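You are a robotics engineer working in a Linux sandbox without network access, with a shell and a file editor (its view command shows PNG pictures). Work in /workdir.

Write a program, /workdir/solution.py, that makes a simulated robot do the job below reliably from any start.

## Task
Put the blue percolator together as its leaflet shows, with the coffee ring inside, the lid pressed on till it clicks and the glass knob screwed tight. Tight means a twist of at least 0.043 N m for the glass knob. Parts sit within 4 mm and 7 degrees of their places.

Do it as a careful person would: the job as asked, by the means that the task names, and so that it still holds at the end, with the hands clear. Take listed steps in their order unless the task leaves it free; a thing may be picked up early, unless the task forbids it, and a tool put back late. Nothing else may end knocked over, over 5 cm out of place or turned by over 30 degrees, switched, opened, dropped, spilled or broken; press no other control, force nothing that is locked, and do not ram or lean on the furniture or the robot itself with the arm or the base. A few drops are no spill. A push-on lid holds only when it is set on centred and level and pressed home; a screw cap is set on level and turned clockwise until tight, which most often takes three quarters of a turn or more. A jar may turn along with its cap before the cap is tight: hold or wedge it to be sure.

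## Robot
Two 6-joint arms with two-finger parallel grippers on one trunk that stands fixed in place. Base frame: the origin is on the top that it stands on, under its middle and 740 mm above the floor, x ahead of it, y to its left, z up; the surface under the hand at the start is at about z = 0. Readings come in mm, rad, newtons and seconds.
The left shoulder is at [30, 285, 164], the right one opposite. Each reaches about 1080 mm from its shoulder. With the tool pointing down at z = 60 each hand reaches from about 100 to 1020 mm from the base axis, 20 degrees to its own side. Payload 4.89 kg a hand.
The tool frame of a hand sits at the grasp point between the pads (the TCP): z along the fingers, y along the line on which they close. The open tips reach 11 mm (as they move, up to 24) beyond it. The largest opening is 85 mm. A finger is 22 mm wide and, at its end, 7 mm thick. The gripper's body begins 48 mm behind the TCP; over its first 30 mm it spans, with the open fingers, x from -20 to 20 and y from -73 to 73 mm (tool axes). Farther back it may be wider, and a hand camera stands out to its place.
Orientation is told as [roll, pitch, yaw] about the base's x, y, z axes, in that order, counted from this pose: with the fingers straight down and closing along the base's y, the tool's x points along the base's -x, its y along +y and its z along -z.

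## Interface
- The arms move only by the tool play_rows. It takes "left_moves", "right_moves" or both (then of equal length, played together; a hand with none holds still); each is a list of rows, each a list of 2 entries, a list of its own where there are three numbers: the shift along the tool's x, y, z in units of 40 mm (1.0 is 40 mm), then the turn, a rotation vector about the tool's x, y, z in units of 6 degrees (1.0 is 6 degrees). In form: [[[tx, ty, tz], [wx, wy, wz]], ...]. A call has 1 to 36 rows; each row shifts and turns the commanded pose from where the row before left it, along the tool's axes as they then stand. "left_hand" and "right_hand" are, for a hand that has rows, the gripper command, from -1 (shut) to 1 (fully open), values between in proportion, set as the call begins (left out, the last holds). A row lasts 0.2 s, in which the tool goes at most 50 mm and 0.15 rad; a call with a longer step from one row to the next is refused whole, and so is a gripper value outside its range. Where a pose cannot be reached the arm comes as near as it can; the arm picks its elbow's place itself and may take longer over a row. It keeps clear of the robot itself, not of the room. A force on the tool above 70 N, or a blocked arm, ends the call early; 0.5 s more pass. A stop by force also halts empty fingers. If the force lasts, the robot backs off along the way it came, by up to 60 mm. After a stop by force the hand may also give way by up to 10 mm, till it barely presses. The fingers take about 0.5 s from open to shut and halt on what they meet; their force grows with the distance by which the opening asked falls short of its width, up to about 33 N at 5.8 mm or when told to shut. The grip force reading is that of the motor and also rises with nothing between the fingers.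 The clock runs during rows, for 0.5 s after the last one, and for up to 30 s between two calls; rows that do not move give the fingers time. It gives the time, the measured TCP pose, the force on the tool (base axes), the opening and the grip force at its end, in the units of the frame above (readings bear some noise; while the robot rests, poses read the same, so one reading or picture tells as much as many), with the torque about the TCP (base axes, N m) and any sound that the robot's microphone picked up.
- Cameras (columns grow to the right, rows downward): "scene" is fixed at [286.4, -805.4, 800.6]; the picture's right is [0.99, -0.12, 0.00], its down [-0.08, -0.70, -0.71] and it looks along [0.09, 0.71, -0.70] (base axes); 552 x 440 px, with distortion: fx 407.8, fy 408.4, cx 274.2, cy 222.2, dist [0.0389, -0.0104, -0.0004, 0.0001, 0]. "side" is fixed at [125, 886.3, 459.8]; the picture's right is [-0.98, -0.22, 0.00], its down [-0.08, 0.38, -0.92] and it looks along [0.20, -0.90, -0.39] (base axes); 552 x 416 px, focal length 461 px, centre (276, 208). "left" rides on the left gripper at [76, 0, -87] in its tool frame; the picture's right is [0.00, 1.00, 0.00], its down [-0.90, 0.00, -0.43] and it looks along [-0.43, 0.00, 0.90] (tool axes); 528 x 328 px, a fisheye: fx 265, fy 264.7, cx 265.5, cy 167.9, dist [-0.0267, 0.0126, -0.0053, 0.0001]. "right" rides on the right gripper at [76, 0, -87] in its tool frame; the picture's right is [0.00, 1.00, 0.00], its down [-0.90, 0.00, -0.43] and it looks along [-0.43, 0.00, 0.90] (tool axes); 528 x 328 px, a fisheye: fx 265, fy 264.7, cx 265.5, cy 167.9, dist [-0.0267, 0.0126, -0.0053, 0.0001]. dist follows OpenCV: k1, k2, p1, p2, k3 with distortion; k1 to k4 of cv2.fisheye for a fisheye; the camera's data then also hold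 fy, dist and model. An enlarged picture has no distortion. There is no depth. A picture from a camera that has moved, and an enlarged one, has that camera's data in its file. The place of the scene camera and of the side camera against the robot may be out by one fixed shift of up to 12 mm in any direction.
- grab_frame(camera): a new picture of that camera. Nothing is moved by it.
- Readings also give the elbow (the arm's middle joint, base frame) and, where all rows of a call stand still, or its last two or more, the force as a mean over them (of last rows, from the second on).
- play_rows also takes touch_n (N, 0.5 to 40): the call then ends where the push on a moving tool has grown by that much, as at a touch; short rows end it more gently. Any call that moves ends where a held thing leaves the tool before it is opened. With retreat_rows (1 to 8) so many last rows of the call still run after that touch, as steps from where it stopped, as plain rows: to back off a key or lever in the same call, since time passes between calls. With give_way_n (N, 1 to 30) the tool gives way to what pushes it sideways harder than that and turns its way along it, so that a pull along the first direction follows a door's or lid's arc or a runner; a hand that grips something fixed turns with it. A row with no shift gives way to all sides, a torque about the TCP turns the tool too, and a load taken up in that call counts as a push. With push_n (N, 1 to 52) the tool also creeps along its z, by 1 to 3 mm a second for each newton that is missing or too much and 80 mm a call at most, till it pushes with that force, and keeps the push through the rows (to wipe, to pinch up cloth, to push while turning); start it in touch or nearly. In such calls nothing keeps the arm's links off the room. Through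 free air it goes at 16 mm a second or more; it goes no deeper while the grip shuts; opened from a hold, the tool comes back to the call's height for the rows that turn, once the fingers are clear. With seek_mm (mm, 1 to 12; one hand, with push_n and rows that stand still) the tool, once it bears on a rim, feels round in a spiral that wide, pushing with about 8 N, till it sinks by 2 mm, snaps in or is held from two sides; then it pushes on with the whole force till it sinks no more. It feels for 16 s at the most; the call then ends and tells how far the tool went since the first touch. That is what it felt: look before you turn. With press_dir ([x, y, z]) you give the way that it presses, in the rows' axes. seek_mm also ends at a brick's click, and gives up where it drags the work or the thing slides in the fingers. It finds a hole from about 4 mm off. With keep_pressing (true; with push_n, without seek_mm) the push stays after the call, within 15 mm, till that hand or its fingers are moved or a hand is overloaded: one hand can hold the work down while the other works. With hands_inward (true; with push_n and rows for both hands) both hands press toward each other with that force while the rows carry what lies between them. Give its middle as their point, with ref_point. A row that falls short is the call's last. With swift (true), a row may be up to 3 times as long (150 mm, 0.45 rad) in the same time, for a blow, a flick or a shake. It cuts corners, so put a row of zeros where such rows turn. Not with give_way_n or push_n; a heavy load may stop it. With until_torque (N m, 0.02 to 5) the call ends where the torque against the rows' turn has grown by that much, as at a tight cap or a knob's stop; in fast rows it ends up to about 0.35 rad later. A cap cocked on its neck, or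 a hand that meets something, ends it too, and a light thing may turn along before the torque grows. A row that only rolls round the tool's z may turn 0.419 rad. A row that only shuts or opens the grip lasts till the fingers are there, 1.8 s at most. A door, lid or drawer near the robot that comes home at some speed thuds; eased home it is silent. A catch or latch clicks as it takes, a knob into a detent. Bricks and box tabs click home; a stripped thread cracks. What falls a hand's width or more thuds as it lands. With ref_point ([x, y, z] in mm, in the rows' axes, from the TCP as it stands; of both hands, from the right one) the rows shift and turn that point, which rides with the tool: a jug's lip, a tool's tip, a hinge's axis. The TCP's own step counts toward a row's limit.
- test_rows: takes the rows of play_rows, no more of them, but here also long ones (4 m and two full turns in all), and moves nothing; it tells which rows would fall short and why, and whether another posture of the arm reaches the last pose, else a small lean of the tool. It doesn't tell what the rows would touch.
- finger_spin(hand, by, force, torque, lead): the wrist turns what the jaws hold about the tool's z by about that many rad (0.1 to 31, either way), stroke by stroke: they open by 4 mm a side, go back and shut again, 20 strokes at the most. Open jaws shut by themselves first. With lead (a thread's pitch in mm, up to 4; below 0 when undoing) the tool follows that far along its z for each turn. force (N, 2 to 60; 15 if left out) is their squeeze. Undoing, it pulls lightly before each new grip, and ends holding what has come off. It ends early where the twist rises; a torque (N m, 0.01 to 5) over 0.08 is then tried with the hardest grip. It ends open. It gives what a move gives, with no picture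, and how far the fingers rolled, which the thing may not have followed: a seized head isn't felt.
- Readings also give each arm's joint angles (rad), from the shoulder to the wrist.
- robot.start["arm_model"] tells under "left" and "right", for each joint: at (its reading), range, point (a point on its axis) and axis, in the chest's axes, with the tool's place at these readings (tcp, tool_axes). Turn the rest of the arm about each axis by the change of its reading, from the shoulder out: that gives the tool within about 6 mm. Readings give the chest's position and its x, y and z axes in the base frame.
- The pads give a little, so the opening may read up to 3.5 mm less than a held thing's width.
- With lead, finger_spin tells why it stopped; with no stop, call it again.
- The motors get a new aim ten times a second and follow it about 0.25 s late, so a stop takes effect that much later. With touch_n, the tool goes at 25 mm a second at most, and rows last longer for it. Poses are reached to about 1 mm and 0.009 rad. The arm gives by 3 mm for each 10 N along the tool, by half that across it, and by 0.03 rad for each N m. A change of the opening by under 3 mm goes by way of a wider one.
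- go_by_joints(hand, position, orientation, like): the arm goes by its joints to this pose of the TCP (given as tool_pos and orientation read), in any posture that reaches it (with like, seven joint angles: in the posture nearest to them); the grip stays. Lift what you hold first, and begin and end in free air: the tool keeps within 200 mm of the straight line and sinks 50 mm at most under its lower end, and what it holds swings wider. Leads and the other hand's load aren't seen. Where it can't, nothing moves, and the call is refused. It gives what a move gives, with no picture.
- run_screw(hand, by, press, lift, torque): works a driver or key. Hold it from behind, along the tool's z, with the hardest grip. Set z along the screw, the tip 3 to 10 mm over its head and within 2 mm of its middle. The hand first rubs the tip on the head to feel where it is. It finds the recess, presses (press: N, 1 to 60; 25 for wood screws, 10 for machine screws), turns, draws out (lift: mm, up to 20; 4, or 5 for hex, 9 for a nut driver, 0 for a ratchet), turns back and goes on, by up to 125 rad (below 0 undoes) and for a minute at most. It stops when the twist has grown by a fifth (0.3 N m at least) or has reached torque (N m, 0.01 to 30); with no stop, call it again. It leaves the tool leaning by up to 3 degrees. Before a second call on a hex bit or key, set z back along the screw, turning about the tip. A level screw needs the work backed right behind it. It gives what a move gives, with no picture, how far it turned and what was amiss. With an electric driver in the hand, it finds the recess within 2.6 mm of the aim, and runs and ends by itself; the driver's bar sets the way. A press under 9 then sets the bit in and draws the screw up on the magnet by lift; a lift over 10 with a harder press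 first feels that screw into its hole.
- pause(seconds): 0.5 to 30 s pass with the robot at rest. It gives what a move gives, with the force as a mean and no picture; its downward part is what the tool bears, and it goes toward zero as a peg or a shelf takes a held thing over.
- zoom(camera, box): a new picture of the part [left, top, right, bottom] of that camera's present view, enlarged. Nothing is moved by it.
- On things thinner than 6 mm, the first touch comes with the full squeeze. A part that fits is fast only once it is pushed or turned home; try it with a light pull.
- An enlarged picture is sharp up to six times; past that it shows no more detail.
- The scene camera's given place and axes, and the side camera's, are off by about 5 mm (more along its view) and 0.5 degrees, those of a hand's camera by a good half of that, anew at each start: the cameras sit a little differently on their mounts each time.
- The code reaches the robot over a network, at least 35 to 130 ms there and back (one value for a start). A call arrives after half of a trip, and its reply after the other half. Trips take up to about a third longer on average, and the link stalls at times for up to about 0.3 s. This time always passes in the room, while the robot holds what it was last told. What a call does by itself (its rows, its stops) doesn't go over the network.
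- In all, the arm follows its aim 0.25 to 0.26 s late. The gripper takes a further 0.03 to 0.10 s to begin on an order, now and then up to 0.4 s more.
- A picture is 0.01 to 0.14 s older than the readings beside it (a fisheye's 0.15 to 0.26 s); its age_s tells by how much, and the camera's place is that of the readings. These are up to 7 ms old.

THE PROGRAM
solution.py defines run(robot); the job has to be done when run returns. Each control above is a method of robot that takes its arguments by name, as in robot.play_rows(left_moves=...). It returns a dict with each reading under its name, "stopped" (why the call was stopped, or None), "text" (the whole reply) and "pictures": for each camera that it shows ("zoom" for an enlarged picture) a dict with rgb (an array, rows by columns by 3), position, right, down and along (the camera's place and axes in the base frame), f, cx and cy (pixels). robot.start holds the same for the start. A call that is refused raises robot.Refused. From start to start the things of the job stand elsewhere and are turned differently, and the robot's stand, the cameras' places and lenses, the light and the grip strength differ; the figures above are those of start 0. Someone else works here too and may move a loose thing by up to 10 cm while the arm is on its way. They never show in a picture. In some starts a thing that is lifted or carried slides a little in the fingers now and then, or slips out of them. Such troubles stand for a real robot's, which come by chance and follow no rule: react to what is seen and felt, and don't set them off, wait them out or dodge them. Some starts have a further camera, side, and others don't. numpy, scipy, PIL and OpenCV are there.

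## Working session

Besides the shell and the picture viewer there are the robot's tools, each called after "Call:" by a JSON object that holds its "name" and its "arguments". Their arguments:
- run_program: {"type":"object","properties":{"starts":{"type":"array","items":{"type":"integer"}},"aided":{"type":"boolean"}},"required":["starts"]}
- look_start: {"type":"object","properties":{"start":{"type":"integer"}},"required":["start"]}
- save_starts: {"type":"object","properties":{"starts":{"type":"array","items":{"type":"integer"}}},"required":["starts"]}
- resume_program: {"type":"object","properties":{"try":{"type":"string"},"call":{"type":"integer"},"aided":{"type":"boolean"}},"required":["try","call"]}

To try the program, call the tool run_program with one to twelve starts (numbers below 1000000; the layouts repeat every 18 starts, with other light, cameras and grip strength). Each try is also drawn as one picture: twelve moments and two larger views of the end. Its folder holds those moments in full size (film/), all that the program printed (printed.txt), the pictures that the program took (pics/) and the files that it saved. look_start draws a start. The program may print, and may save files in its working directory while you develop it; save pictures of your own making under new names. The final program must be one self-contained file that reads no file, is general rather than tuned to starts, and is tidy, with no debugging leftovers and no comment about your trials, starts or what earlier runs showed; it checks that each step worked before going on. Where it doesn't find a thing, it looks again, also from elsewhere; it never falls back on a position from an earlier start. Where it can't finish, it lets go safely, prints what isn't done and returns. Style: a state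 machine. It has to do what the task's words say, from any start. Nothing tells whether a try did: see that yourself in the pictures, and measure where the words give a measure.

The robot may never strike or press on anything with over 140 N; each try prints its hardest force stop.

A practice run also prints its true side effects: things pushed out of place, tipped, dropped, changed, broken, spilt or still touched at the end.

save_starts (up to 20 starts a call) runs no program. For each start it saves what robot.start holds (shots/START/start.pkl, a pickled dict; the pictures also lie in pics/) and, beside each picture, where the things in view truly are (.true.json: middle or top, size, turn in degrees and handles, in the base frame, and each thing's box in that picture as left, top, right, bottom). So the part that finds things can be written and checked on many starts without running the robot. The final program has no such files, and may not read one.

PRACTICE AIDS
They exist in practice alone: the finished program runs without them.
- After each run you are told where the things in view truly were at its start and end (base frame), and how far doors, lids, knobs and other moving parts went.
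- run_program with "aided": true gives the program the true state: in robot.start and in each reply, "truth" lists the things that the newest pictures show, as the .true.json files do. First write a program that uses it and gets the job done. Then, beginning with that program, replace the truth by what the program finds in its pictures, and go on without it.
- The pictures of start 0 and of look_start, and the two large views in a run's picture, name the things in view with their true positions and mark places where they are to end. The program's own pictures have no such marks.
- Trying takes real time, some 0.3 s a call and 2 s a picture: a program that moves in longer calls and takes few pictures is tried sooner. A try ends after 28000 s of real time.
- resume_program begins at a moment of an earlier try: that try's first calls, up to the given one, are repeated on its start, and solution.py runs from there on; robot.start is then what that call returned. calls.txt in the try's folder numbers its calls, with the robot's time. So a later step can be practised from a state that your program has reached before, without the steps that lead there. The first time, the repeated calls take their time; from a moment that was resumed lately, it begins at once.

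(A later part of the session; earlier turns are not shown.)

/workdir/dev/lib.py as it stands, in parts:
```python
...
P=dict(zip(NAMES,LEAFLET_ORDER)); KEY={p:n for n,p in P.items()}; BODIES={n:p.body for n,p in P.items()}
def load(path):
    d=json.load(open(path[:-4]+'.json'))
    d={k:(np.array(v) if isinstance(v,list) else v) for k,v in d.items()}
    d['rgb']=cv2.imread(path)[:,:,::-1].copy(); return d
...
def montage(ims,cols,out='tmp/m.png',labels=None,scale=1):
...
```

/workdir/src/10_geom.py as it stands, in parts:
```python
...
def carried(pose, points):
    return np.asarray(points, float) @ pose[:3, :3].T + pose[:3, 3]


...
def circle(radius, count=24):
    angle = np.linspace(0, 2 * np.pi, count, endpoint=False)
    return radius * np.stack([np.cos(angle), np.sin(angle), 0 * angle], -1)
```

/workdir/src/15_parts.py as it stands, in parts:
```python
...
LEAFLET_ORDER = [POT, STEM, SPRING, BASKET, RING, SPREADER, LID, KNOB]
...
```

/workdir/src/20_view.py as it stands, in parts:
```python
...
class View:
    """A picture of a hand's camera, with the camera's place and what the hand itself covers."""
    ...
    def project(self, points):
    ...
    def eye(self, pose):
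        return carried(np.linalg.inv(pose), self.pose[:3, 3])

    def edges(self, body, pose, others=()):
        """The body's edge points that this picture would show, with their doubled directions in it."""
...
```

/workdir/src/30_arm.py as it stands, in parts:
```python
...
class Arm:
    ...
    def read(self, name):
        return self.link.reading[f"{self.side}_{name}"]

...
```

```bash
cd /workdir && cat >> dev/lib.py <<'E'
BYNAME={p.name:p for p in LEAFLET_ORDER}
def records(pattern,part=None,state=None,hand=None):
    out=[]
    for f in sorted(glob.glob(f'runs/{pattern}/rec.pkl')):
        d=os.path.dirname(f)
        for r in pickle.load(open(f,'rb')):
            if part and r['part']!=P[part].name: continue
            if state and r['state'] not in state: continue
            if hand is not None and r['hand']!=hand: continue
            r['run']=d[5:]; r['file']=glob.glob(f"{d}/pics/{r['call']:03d}_*.png")[0]; out.append(r)
    return out
def view_of(r):
    v=View(load(r['file']),np.eye(4),r['tool'],r['opening']); v.pose=r['cam']; return v
def others_of(r): return [(BYNAME[n].body,w) for n,w in r['others']]
def show(r,pose=None,body=None,gamma=0.8):
    v=view_of(r); body=body or BYNAME[r['part']].body; pose=r['pose'] if pose is None else pose
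    im=((np.ascontiguousarray(v.lens['rgb'][:,:,::-1])/255.)**gamma*255).astype(np.uint8)
    p,a=v.edges(body,pose,others_of(r))
    if len(p):
      for u,w in v.project(carried(pose,p)): cv2.circle(im,(int(u*16),int(w*16)),14,(0,255,0),-1,cv2.LINE_AA,4)
    return im
E
cd dev && python3 - <<'E'
from lib import *
R=records('01[78]*','spring',hand=True); seen={}; L=[]
for r in R:
    if (r['run'],r['state']) not in seen: seen[r['run'],r['state']]=1; L.append(r)
L=L[:12]
montage([show(r)[60:480,60:470] for r in L],4,labels=[f"{r['run']} {r['state']} {(r['pose'][:3,3]-r['truth']).round(1)}" for r in L],scale=0.9)
E
```

```text
Traceback (most recent call last):
  File "<stdin>", line 2, in <module>
  File "/workdir/dev/lib.py", line 40, in records
    r['run']=d[5:]; r['file']=glob.glob(f"{d}/pics/{r['call']:03d}_*.png")[0]; out.append(r)
                              ~~~~~~~~~~~~~~~~~~~~~~~~~~~~~~~~~~~~~~~~~~~~^^^
IndexError: list index out of range
```

View /workdir/tmp/m.png

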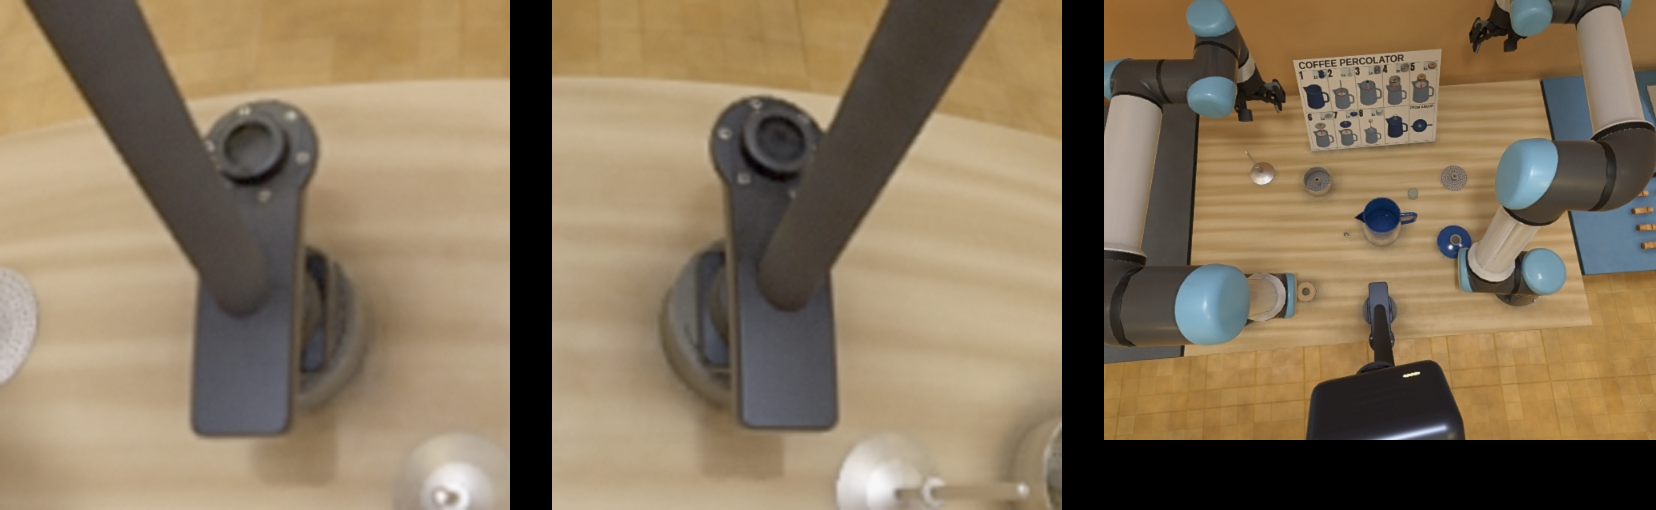

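```bash
cd /workdir && ls runs/018_start25/pics | grep png | tr '\n' ' '; ls runs/018_start19/pics | grep -c png; sed -n 20,30p runs/018_start25/calls.txt; python3 -c "
import pickle
print([r['call'] for r in pickle.load(open('runs/018_start25/rec.pkl','rb'))])"
```

```text
000_left.png 000_right.png 000_scene.png 000_side.png 006_left.png 009_left.png 013_left.png 019_right.png 022_right.png 026_right.png 034_zoom.png 037_zoom.png 041_zoom.png 044_zoom.png 048_zoom.png 051_zoom.png 055_zoom.png 057_zoom.png 067_zoom.png 068_zoom.png 070_zoom.png 079_zoom.png 083_zoom.png 085_zoom.png 096_zoom.png 097_zoom.png 100_zoom.png 110_zoom.png 113_zoom.png 117_zoom.png 120_zoom.png 123_zoom.png 127_zoom.png 130_zoom.png 74
20 23.4 s test_rows
21 26.4 s play_rows
22 26.6 s grab_frame
23 45.9 s test_rows
24 51.0 s play_rows
25 51.3 s test_rows
26 57.7 s play_rows
27 57.9 s zoom
28 58.4 s test_rows
29 61.8 s play_rows
30 61.9 s zoom
[27, 30, 33, 36, 39, 42, 45, 47, 55, 56, 58, 65, 68, 70, 79, 80, 80, 82, 91, 94, 97, 100, 103, 106, 109]
```

```bash
cd /workdir && python3 - <<'E'
s=open('dev/lib.py').read()
s=s.replace("""        d=os.path.dirname(f)
""","""        d=os.path.dirname(f); files=pictures(d)
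""").replace("""glob.glob(f"{d}/pics/{r['call']:03d}_*.png")[0]""","files[r['call']]")
s=s.replace("def records(","""def pictures(d):
    calls=[int(l.split()[0]) for l in open(d+'/calls.txt') if l.split()[-1] in ('zoom','grab_frame')]
    fs=sorted([f for f in glob.glob(d+'/pics/*.png') if '/000_' not in f],key=lambda f:int(os.path.basename(f).split('_')[0]))
    return dict(zip(calls,fs))
def records(""")
open('dev/lib.py','w').write(s)
E
cd dev && python3 - <<'E'
from lib import *
R=records('01[78]*','spring',hand=True); seen={}; L=[]
for r in R:
    if (r['run'],r['state']) not in seen: seen[r['run'],r['state']]=1; L.append(r)
L=L[:12]
montage([show(r)[60:480,60:470] for r in L],4,labels=[f"{r['run']} {r['state']} {(r['pose'][:3,3]-r['truth']).round(1)}" for r in L],scale=0.9)
E
```

```text
(no output)
```

View /workdir/tmp/m.png

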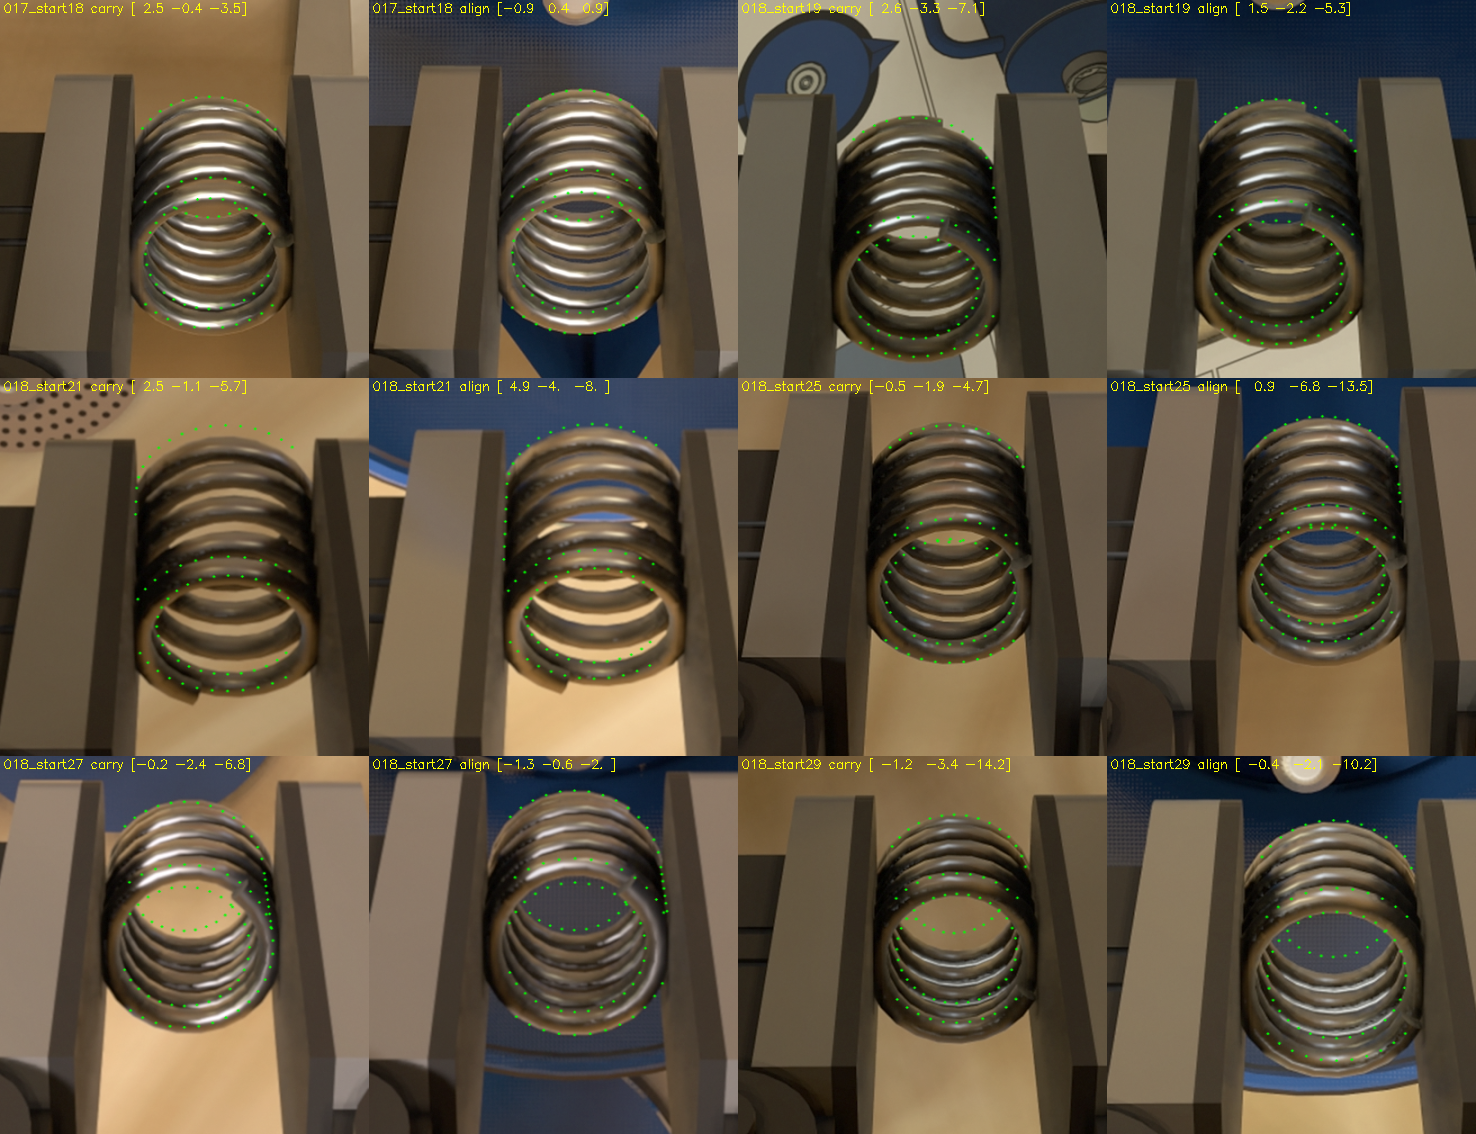

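```bash
cd /workdir/dev && python3 - <<'E'
from lib import *
last=None
for r in records('01[78]*',hand=True):
    if r['truth'] is None: continue
    d=(r['truth']-r['place'][:3,3])@r['place'][:3,:3]
    key=(r['run'],r['part'])
    if key!=last: print(); print(r['run'][4:],r['part'][:8].ljust(8),'truth-prior',d.round(1),r['tilt'],end=' '); t0=carried(np.linalg.inv(r['tool']),r['truth']); n=0
    else:
        n+=1
        if n<3: print('| then',(carried(np.linalg.inv(r['tool']),r['truth'])-t0).round(1),r['tilt'],end=' ')
    last=key
E
cd ..; grep -h "^[a-z ]*, [a-z]*:" runs/018*/printed.txt | sort | uniq -c; grep -h "err=\[[-0-9.]*, [-0-9.]*, 0.0\]" runs/018*/printed.txt | awk -F'err=' '{split($2,a,/[][,]/); if (a[2]*a[2]+a[3]*a[3]>200) print}' | cut -c1-130
```

```text
start18 pump ste truth-prior [-0.6  0.   0.1] 0 | then [-0.7  0.  -0.5] 0 
start18 spring   truth-prior [ 1.2  0.5 -0.1] 1 | then [-0.8 -0.5  0. ] 6 
start18 basket   truth-prior [-0.2  0.5  0.2] 0 | then [0.2 0.1 0.4] 0 | then [-0.  -0.8  0.4] 0 
start18 coffee r truth-prior [ 0.8  0.  -0.3] 0 | then [0.2 0.6 1.1] 2 
start18 spreader truth-prior [-0.2 -0.5 -0.6] 0 | then [ 0.5 -0.   2.3] 3 
start18 lid      truth-prior [ 1.6  0.  -0.9] 0 | then [ 0.5  0.2 -0.4] 1 
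start18 glass kn truth-prior [ 1.7 -0.3  0.5] 0 | then [-0.3  0.9  0.9] 1 
start19 pump ste truth-prior [ 1.4  0.2 -0.3] 0 | then [ 0.   0.7 -0.2] 0 
start19 spring   truth-prior [1.5 0.4 0.4] 0 | then [0.1 0.1 0.6] 0 
start19 basket   truth-prior [ 0.3 -0.1 -0.4] 0 | then [-0.7  0.7  5.9] 0 
start19 coffee r truth-prior [ 0.9  0.  -0.2] 0 | then [-0.4 -0.3  0. ] 0 
start19 spreader truth-prior [-0.2  0.5 -0.6] 1 | then [-0.2 -0.8 -1.3] 0 
start19 lid      truth-prior [-0.1  0.3  0.2] 0 | then [ 0.3 -0.2  0.1] 0 
start19 glass kn truth-prior [ 0.9 -0.4 -0.4] 0 | then [ 0.3  0.8 -0.2] 0 
start21 pump ste truth-prior [ 0.6  0.7 -0.5] 0 | then [-0.6 -0.9  0. ] 0 
start21 spring   truth-prior [ 0.5 -0.   0.8] 0 | then [0.1 0.5 0.9] 0 
start21 basket   truth-prior [ 0.6 -0.3  0.3] 0 | then [-0.5 -0.1  0.8] 0 
start21 coffee r truth-prior [ 1.5 -0.5 -0.3] 0 | then [-0.   0.8  0.1] 0 
start21 spreader truth-prior [ 0.2  0.4 -0. ] 0 | then [-0.1  0.1  0.3] 0 
start21 lid      truth-prior [ 1.5  0.3 -0.8] 0 | then [ 0.5 -0.4 -0.1] 0 
start21 glass kn truth-prior [ 1.2 -0.1  0.1] 0 | then [-0.2  0.2  0.4] 0 
start25 pump ste truth-prior [ 1.1 -0.4 -0.1] 0 | then [ 1.   0.3 -0.3] 0 
start25 spring   truth-prior [ 1.4  0.5 -0.1] 1 | then [ 0.3 -0.2 -0.4] 1 | then [-0.1 -0.5  0. ] 1 
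start27 pump ste truth-prior [-0.3 -0.2 -0.2] 0 | then [-0.4  0.3 -0.4] 0 
start27 spring   truth-prior [1.5 0.1 0.2] 1 | then [-0.   0.2 -0.2] 1 
start27 basket   truth-prior [1.8 0.4 0.3] 0 | then [ 0.1 -0.8 -0. ] 0 
start27 coffee r truth-prior [ 1.5 -0.5 -0. ] 0 | then [-0.3  0.5  0.1] 0 
start27 spreader truth-prior [-0.5  0.6  0.2] 0 | then [-0.3 -0.8 -0.1] 0 
start27 lid      truth-prior [-0.1 -0.2 -0.2] 0 | then [ 0.  -0.6 -0.2] 0 
start27 glass kn truth-prior [ 0.7 -0.1 -0.5] 0 | then [ 0.3  0.6 -0.8] 0 
start29 pump ste truth-prior [ 0.3  0.4 -0.2] 0 | then [ 0.4 -0.6  0.6] 0 
start29 spring   truth-prior [1.1 0.3 0.2] 1 | then [ 0.1 -0.5 -0.2] 1 | then [ 0.5 -0.6 -0.2] 1 
start30 pump ste truth-prior [-0.  -0.3 -0.3] 0 | then [-0.4  0.4 -0.3] 0 
start30 spring   truth-prior [-0.2  0.3 -0.7] 1 | then [-0.5 -0.4 -0.9] 1 
start30 basket   truth-prior [ 1.2  0.1 -0.6] 0 | then [-0.3  0.7 -0. ] 0 
start30 coffee r truth-prior [ 0.1 -0.3 -0.4] 1 | then [-0.  -0.3 -0.6] 1 
start30 spreader truth-prior [0.8 0.3 0.1] 0 | then [ 1.5 -0.7 -1.1] 0 
start30 lid      truth-prior [ 0.7 -0.1  0.1] 0 | then [0.  0.5 0.7] 0 | then [0.2 0.8 0.3] 0 
start30 glass kn truth-prior [ 2.3  0.3 -0.2] 0 | then [-0.3 -0.2 -0.4] 0       1 basket, approach: it isn't where it was
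      1 glass knob, approach: the arm fell short
      1 lid, carry: it slipped in the fingers
      1 lid, insert: it stopped 5 mm from its seat
      1 lid, insert: it stopped 6 mm from its seat
      1 pump stem, approach: it isn't where it was
      1 pump stem, carry: it slipped in the fingers
      1 spring, align: it doesn't sit in the fingers as it should
      1 spring, approach: it isn't where it was
     13 spring, carry: it doesn't sit in the fingers as it should
      1 spring, insert: it stopped 55 mm from its seat
   #61 fit pump stem q=0.02 moved=[5.9, -7.0, 0.0] tilt=0.0 err=[-95.1, 113.0, 0.0] true tilt 0
   #233 fit lid q=0.08 moved=[10.2, 2.8, 0.0] tilt=0.0 err=[-9.3, 34.7, 0.0] true tilt 0
   #47 fit pump stem q=0.02 moved=[-1.4, -8.6, 0.0] tilt=0.0 err=[-11.2, 80.0, 0.0] true tilt 0
   #52 fit pump stem q=0.02 moved=[-0.6, -8.8, 0.0] tilt=0.0 err=[-10.5, 79.9, 0.0] true tilt 0
   #75 fit spring q=0.03 moved=[-7.1, -3.4, 0.0] tilt=0.0 err=[29.5, 81.3, 0.0] true tilt 0
   #80 fit spring q=0.01 moved=[-4.7, -2.0, 0.0] tilt=0.0 err=[31.9, 82.7, 0.0] true tilt 0
   #100 fit basket q=0.01 moved=[-2.9, 4.3, 0.0] tilt=0.0 err=[-73.4, -0.9, 0.0] true tilt 0
   #105 fit basket q=0.02 moved=[-14.3, -11.2, 0.0] tilt=0.0 err=[-84.8, -16.4, 0.0] true tilt 0
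```

```bash
cd /workdir && ls -la . src dev runs | head -100 && wc -l src/*.py dev/*.py
```

```text
.:
total 100
drwxr-xr-x  9 agent agent  4096 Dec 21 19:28 .
drwxr-xr-x 22 root  root   4096 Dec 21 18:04 ..
drwxr-xr-x  2 agent agent  4096 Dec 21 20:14 dev
drwxr-xr-x  2 agent agent  4096 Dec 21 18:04 pics
drwxr-xr-x 36 agent agent  4096 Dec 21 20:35 runs
drwxr-xr-x 20 agent agent  4096 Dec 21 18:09 shots
-rw-r--r--  1 agent agent 61083 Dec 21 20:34 solution.py
drwxr-xr-x  2 agent agent  4096 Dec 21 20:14 src
drwxr-xr-x  3 agent agent  4096 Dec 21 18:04 start0
drwxr-xr-x  2 agent agent  4096 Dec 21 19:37 tmp

dev:
total 68
drwxr-xr-x 2 agent agent 4096 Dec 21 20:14 .
drwxr-xr-x 9 agent agent 4096 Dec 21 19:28 ..
-rw-r--r-- 1 agent agent 1874 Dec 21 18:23 arm.py
-rw-r--r-- 1 agent agent 3272 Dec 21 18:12 base.py
-rwxr-xr-x 1 agent agent  490 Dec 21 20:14 build.sh
-rw-r--r-- 1 agent agent 1027 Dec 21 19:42 collect.py
-rw-r--r-- 1 agent agent 1688 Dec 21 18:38 h1.py
-rw-r--r-- 1 agent agent 4209 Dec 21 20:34 hooks.py
-rw-r--r-- 1 agent agent 3218 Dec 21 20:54 lib.py
-rw-r--r-- 1 agent agent  626 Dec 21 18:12 mont.py
-rw-r--r-- 1 agent agent 1177 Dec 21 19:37 t1.py
-rw-r--r-- 1 agent agent 1940 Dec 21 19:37 t2.py
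-rw-r--r-- 1 agent agent 3108 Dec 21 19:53 t3.py
-rw-r--r-- 1 agent agent 1212 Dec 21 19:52 t4.py
-rw-r--r-- 1 agent agent 1168 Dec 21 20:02 t5.py
-rw-r--r-- 1 agent agent  562 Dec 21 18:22 util.py

runs:
total 144
drwxr-xr-x 36 agent agent 4096 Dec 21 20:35 .
drwxr-xr-x  9 agent agent 4096 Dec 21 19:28 ..
drwxr-xr-x  3 agent agent 4096 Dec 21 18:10 002_start3
drwxr-xr-x  4 agent agent 4096 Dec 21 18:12 003_start3
drwxr-xr-x  4 agent agent 4096 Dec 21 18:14 004_start0
drwxr-xr-x  4 agent agent 4096 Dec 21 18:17 005_start0
drwxr-xr-x  4 agent agent 4096 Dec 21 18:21 006_start0
drwxr-xr-x  4 agent agent 4096 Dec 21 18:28 007_start0
drwxr-xr-x  4 agent agent 4096 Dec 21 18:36 008_start0
drwxr-xr-x  4 agent agent 4096 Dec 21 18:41 009_start0
drwxr-xr-x  4 agent agent 4096 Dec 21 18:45 010_start0
drwxr-xr-x  4 agent agent 4096 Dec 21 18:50 011_start0
drwxr-xr-x  4 agent agent 4096 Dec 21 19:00 012_start0
drwxr-xr-x  4 agent agent 4096 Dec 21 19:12 013_start0
drwxr-xr-x  4 agent agent 4096 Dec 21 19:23 014_start0
drwxr-xr-x  4 agent agent 4096 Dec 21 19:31 015_start12
drwxr-xr-x  4 agent agent 4096 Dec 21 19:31 015_start7
drwxr-xr-x  4 agent agent 4096 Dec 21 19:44 016_start18
drwxr-xr-x  4 agent agent 4096 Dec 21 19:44 016_start19
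drwxr-xr-x  4 agent agent 4096 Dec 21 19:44 016_start20
drwxr-xr-x  4 agent agent 4096 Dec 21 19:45 016_start21
drwxr-xr-x  4 agent agent 4096 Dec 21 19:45 016_start22
drwxr-xr-x  4 agent agent 4096 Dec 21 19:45 016_start23
drwxr-xr-x  4 agent agent 4096 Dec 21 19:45 016_start24
drwxr-xr-x  4 agent agent 4096 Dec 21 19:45 016_start27
drwxr-xr-x  4 agent agent 4096 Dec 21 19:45 016_start29
drwxr-xr-x  4 agent agent 4096 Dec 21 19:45 016_start31
drwxr-xr-x  4 agent agent 4096 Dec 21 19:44 016_start32
drwxr-xr-x  4 agent agent 4096 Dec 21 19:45 016_start33
drwxr-xr-x  4 agent agent 4096 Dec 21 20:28 017_start18
drwxr-xr-x  4 agent agent 4096 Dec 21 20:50 018_start19
drwxr-xr-x  4 agent agent 4096 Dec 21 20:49 018_start21
drwxr-xr-x  4 agent agent 4096 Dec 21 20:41 018_start25
drwxr-xr-x  4 agent agent 4096 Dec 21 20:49 018_start27
drwxr-xr-x  4 agent agent 4096 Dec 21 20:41 018_start29
drwxr-xr-x  4 agent agent 4096 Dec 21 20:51 018_start30

src:
total 80
drwxr-xr-x 2 agent agent  4096 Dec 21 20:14 .
drwxr-xr-x 9 agent agent  4096 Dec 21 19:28 ..
-rw-r--r-- 1 agent agent   594 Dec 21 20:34 00_head.py
-rw-r--r-- 1 agent agent  3395 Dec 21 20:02 10_geom.py
-rw-r--r-- 1 agent agent  7056 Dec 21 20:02 15_parts.py
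-rw-r--r-- 1 agent agent  5243 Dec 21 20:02 20_view.py
-rw-r--r-- 1 agent agent  5520 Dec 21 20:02 25_sight.py
-rw-r--r-- 1 agent agent  8711 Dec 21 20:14 30_arm.py
-rw-r--r-- 1 agent agent  6819 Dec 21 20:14 40_cell.py
-rw-r--r-- 1 agent agent 19325 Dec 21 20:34 60_job.py
   16 src/00_head.py
  102 src/10_geom.py
  120 src/15_parts.py
  106 src/20_view.py
  104 src/25_sight.py
  188 src/30_arm.py
  124 src/40_cell.py
  423 src/60_job.py
   37 dev/arm.py
   66 dev/base.py
   21 dev/collect.py
   29 dev/h1.py
   69 dev/hooks.py
   55 dev/lib.py
   12 dev/mont.py
   19 dev/t1.py
   33 dev/t2.py
   47 dev/t3.py
   19 dev/t4.py
   20 dev/t5.py
   12 dev/util.py
 1622 total
```

```bash
cd /workdir && cat src/00_head.py src/10_geom.py src/15_parts.py
```

```text
"""Puts the blue percolator together as its leaflet shows.

The hand cameras find the parts by their round edges. A state machine then takes each part in
turn, measures it in the fingers and the pot below it, lowers it by touch and checks its seat.
Lengths are in mm, angles in rad, poses 4 x 4 matrices in the base frame.
"""
from dataclasses import dataclass
from functools import cached_property, lru_cache
from itertools import takewhile

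import cv2
import numpy as np
from scipy.optimize import least_squares
from scipy.spatial import cKDTree
from scipy.spatial.transform import Rotation

# ---------------------------------------------------------------- geometry

UP = np.array([0.0, 0.0, 1.0])
FINGERS_DOWN = np.diag([-1.0, 1.0, -1.0])


def frame(position, axes=np.eye(3)):
    """A pose as a 4 x 4 matrix."""
    pose = np.eye(4)
    pose[:3, :3], pose[:3, 3] = axes, position
    return pose


def turn(vector):
    return Rotation.from_rotvec(vector).as_matrix()


def turn_vector(axes):
    return Rotation.from_matrix(axes).as_rotvec()


def shifted(pose, shift):
    return frame(pose[:3, 3] + shift, pose[:3, :3])


def carried(pose, points):
    return np.asarray(points, float) @ pose[:3, :3].T + pose[:3, 3]


def unit(vectors):
    return vectors / (np.linalg.norm(vectors, axis=-1, keepdims=True) + 1e-9)


def wrap(angle):
    return (angle + np.pi) % (2 * np.pi) - np.pi


def hand_axes(yaw, lean=0.0):
    """Fingers down, turned by yaw, then leant about the line on which they close."""
    return turn(UP * yaw) @ FINGERS_DOWN @ turn([0.0, lean, 0.0])


def yaw_of(pose):
    return np.arctan2(-pose[0, 1], pose[1, 1])


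def tilt_of(pose):
    return np.arccos(np.clip(pose[2, 2], -1, 1))


def between(a, b, share):
    swing = turn_vector(a[:3, :3].T @ b[:3, :3])
    return frame(a[:3, 3] + share * (b[:3, 3] - a[:3, 3]), a[:3, :3] @ turn(share * swing))


def gap_to_rod(points, a, b):
    """Distance of points from the segment a-b."""
    along = b - a
    share = np.clip((points - a) @ along / (along @ along + 1e-9), 0, 1)
    return np.linalg.norm(points - a - share[..., None] * along, axis=-1)


def fingertip(opening):
    """How far the fingertips reach beyond the TCP."""
    return np.sqrt(57.0 ** 2 - (opening / 2 - 6.2) ** 2) - 33.0


def hand_blocks(opening):
    """The gripper as convex blocks of eight corners each, in the tool frame."""
    def block(half_x, outline, x=0.0):
        return [(x + side * half_x, y, z) for side in (-1, 1) for y, z in outline]

    def box(half_x, y0, y1, z0, z1, x=0.0):
        return block(half_x, [(y0, z0), (y1, z0), (y1, z1), (y0, z1)], x)

    pad, tip = opening / 2, fingertip(opening)
    knuckle = np.interp(opening, [0, 85], [64, 73]), np.interp(opening, [0, 85], [-62, -90])
    finger = np.array([
        box(11, pad, pad + 7, tip - 38, tip),
        box(11, pad + 6, pad + 14, tip - 42, tip - 6),
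        block(13.5, [(pad, tip - 39), (pad + 14, tip - 38), (pad + 32, tip - 46), (pad + 28, tip - 58)]),
        block(8, [(pad + 20, tip - 50), (pad + 32, tip - 48), knuckle, (knuckle[0] - 12, knuckle[1] - 8)]),
        block(19, [(pad, tip - 46), (pad + 14, tip - 48), (20, -80), (5, -80)])])
    body = np.array([
        block(13, [(-20, -48), (20, -48), (43, -80), (-43, -80)]),
        box(13, -62, 62, -102, -78),
        box(32, -38, 38, -150, -102),
        box(12, -14, 14, -125, -82, x=-43),
        box(18, -8, 8, -128, -100, x=50),
        box(17, -14, 14, -115, -80, x=80)])
    return np.concatenate([finger, finger * [1, -1, 1], body])


def beads(rods):
    """Rods (end, end, radius) as a chain of balls (x, y, z, radius)."""
    return np.concatenate([np.linspace([*a, radius], [*b, radius], int(np.linalg.norm(np.subtract(b, a)) / (0.6 * radius)) + 2)
                           for a, b, radius in rods])


def circle(radius, count=24):
    angle = np.linspace(0, 2 * np.pi, count, endpoint=False)
    return radius * np.stack([np.cos(angle), np.sin(angle), 0 * angle], -1)
# ------------------------------------------------------------------- parts

class Body:
    """A round thing. Its outline (radius, height) runs outward along the bottom and back along the top."""

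    def __init__(self, outline):
        self.outline = np.array(outline, float)
        self.steps = np.roll(self.outline, -1, 0) - self.outline
        self.normals = unit(self.steps[:, ::-1] * [1, -1])
        self.radius, self.height = self.outline.max(0)

    def hides(self, points, eye):
        """Which of the points lie behind the body, all in its own frame."""
        rays = unit(eye - points)[:, None]
        starts = points[:, None] + 0.4 * rays
        (radius, z), (wider, higher) = self.outline.T, self.steps.T
        climb = np.where(abs(rays[..., 2]) < 1e-4, 1e-4, rays[..., 2])
        way, more = (z - starts[..., 2]) / climb, higher / climb
        spot, drift = starts[..., :2] + way[..., None] * rays[..., :2], more[..., None] * rays[..., :2]
        a = (drift ** 2).sum(-1) - wider ** 2 + 1e-9
        b = (spot * drift).sum(-1) - radius * wider
        square = b ** 2 - a * ((spot ** 2).sum(-1) - radius ** 2)
        shares = (-b + np.multiply.outer([-1, 1], np.sqrt(np.maximum(square, 0)))) / a
        return ((square > 0) & (shares >= 0) & (shares <= 1) & (way + shares * more > 0)).any((0, 2))

    def edges(self, eye):
        """Points and directions of the creases and the silhouette, as seen from eye in the body's frame."""
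        reach, side = np.hypot(*eye[:2]) + 1e-6, np.arctan2(eye[1], eye[0])
        points, ways = [], []

        def add(radius, angle, z, way):
            points.append(np.stack(np.broadcast_arrays(radius * np.cos(angle), radius * np.sin(angle), z), -1))
            ways.append(np.stack(np.broadcast_arrays(*way, angle)[:3], -1))

        for (radius, z), step, before, after in zip(self.outline, self.steps, np.roll(self.normals, 1, 0), self.normals):
            angle = np.linspace(0, 2 * np.pi, int(14 * np.sqrt(radius)), endpoint=False)
            facing = [across * (reach * np.cos(angle - side) - radius) + up * (eye[2] - z) > 0 for across, up in (before, after)]
            angle = angle[facing[0] | facing[1] if before @ after < 0.78 else facing[0] != facing[1]]
            add(radius, angle, z, (-np.sin(angle), np.cos(angle), 0.0))
            length = np.linalg.norm(step)
            if length > 3 and after[0] > 0.05:
                grazing = (radius - after[1] * (eye[2] - z) / after[0]) / reach
                share = np.linspace(0, 1, int(2.5 * np.sqrt(length)) + 2)[1:-1]
                for angle in side + np.arccos(np.clip(grazing, -1, 1)) * np.array([-1, 1] if abs(grazing) < 1 else []):
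                    add(radius + share * step[0], np.full(len(share), angle), z + share * step[1],
                        (step[0] * np.cos(angle), step[0] * np.sin(angle), step[1]))
        points, ways = np.concatenate(points), unit(np.concatenate(ways))
        shown = ~self.hides(points, eye)
        return points[shown], ways[shown]

    @cached_property
    def skin(self):
        """Points all over the body."""
        spacing = 5.0
        rings = [corner + share * step for corner, step in zip(self.outline, self.steps)
                 for share in np.arange(0, 1, spacing / (np.linalg.norm(step) + 1e-6))]
        return np.array([(radius * np.cos(angle), radius * np.sin(angle), z) for radius, z in rings
                         for angle in np.linspace(0, 2 * np.pi, int(2 * np.pi * radius / spacing) + 3, endpoint=False)])


@dataclass(eq=False)
class Part:
    name: str
    body: Body
    marks: list           # circles (radius, height) that show from above, the outermost first
    tint: tuple           # its redness and yellowness against the table
    clear_fit: float      # the least agreement of its edges with a picture's that counts as seeing it
    seat: float = 0.0     # height of its foot in the finished percolator
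    guide: "Part" = None  # what it is centred on
    width: float = 0.0    # the opening that holds it
    tips: float = 0.0     # height of the fingertips over its foot as they hold it
    slack: float = 24.0   # how much wider the fingers open to take it
    lean: float = 30.0    # degrees that the hand may lean
    drop: float = 0.0     # how far it slides down alone, where the hand can't follow

    def grasp(self, place, yaw, lean):
        """The tool's pose for holding the part where it stands."""
        axes = hand_axes(yaw, lean)
        pinch = place[:3, 3] + UP * (self.tips + 8 * np.cos(lean) + 11 * abs(np.sin(lean)))
        return frame(pinch - (fingertip(self.width) - 8) * axes[:, 2], axes)


POT = Part(
    "pot",
    Body([(0, 0), (60, 0), (52.2, 142), (52.7, 143.4), (51.2, 145), (49.7, 143.4), (50.5, 142), (58, 4), (0, 4)]),
    marks=[(52.6, 143.4)], tint=(-1.0, -1.15), clear_fit=0.3)
STEM = Part(
    "pump stem",
    Body([(0, 0), (40, 0), (40, 2), (22, 14), (4, 16), (4, 63), (9, 63), (9, 65), (4, 65), (4, 157), (2.5, 159), (0, 159)]),
    marks=[(40, 2), (9, 65)], tint=(-0.15, -0.28), clear_fit=0.3, seat=4, guide=POT, width=8, tips=124)
SPRING = Part(
    "spring",
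    Body([(5.5, 0), (7.5, 0), (7.5, 15), (5.5, 15)]),
    marks=[(7.5, 8)], tint=(-0.07, -0.17), clear_fit=0.3, seat=69, guide=STEM, width=15, tips=2.5, drop=25)
BASKET = Part(
    "basket",
    Body([(4.75, 0), (44, 0), (44, 45), (42.8, 45), (42.8, 1.5), (7.5, 1.5), (7.5, 45), (5.75, 45), (4.75, 44)]),
    marks=[(43.5, 45), (7, 45)], tint=(-0.22, -0.36), clear_fit=0.3, seat=85, guide=STEM, width=14.5, tips=25, slack=20, lean=20)
RING = Part(
    "coffee ring",
    Body([(14, 0), (25, 0), (29, 3), (30.5, 8), (31, 13), (30.5, 18), (29, 23), (25, 26), (14, 26), (11, 24), (10, 20), (10, 6), (11, 2)]),
    marks=[(31, 14), (11, 22)], tint=(0.07, 0.03), clear_fit=0.3, seat=88, guide=BASKET, width=61, tips=6, drop=38)
SPREADER = Part(
    "spreader plate",
    Body([(4.75, 0), (45, 0), (45, 2), (11, 2), (11, 18), (4.75, 18)]),
    marks=[(45, 2), (11, 18)], tint=(-0.28, -0.43), clear_fit=0.3, seat=130, guide=BASKET, width=21, tips=5, lean=40)
LID = Part(
    "lid",
    Body([(49.5, 0), (49.5, 8), (53.5, 8), (53.5, 10.5), (40, 17), (17.5, 25), (17.5, 36), (11.5, 36), (11.5, 22), (40, 14), (48, 8), (48, 0)]),
    marks=[(53.5, 10), (17.5, 36), (11.5, 36)], tint=(-0.74, -0.9), clear_fit=0.3, seat=137, guide=POT, width=34.5, tips=26)
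KNOB = Part(
    "glass knob",
    Body([(0, 0), (11, 0), (11, 8), (16.3, 8), (16.3, 11), (14.3, 14), (16.8, 22), (16.8, 28), (11, 35), (0, 35)]),
    marks=[(16.7, 22)], tint=(-0.32, -0.18), clear_fit=0.3, seat=172, guide=LID, width=33.5, tips=13, lean=40)

LEAFLET_ORDER = [POT, STEM, SPRING, BASKET, RING, SPREADER, LID, KNOB]

# The pot's handle lies along its x axis, its spout opposite. Rods are (end, end, radius).
HANDLE_AND_SPOUT = [((58, 0, 121), (101, 0, 121), 8), ((101, 0, 121), (101, 0, 37), 8), ((101, 0, 37), (62, 0, 37), 8),
                    ((-76, 0, 142), (-52, 14, 142), 4), ((-76, 0, 142), (-52, -14, 142), 4), ((-76, 0, 142), (-55, 0, 100), 5)]
```

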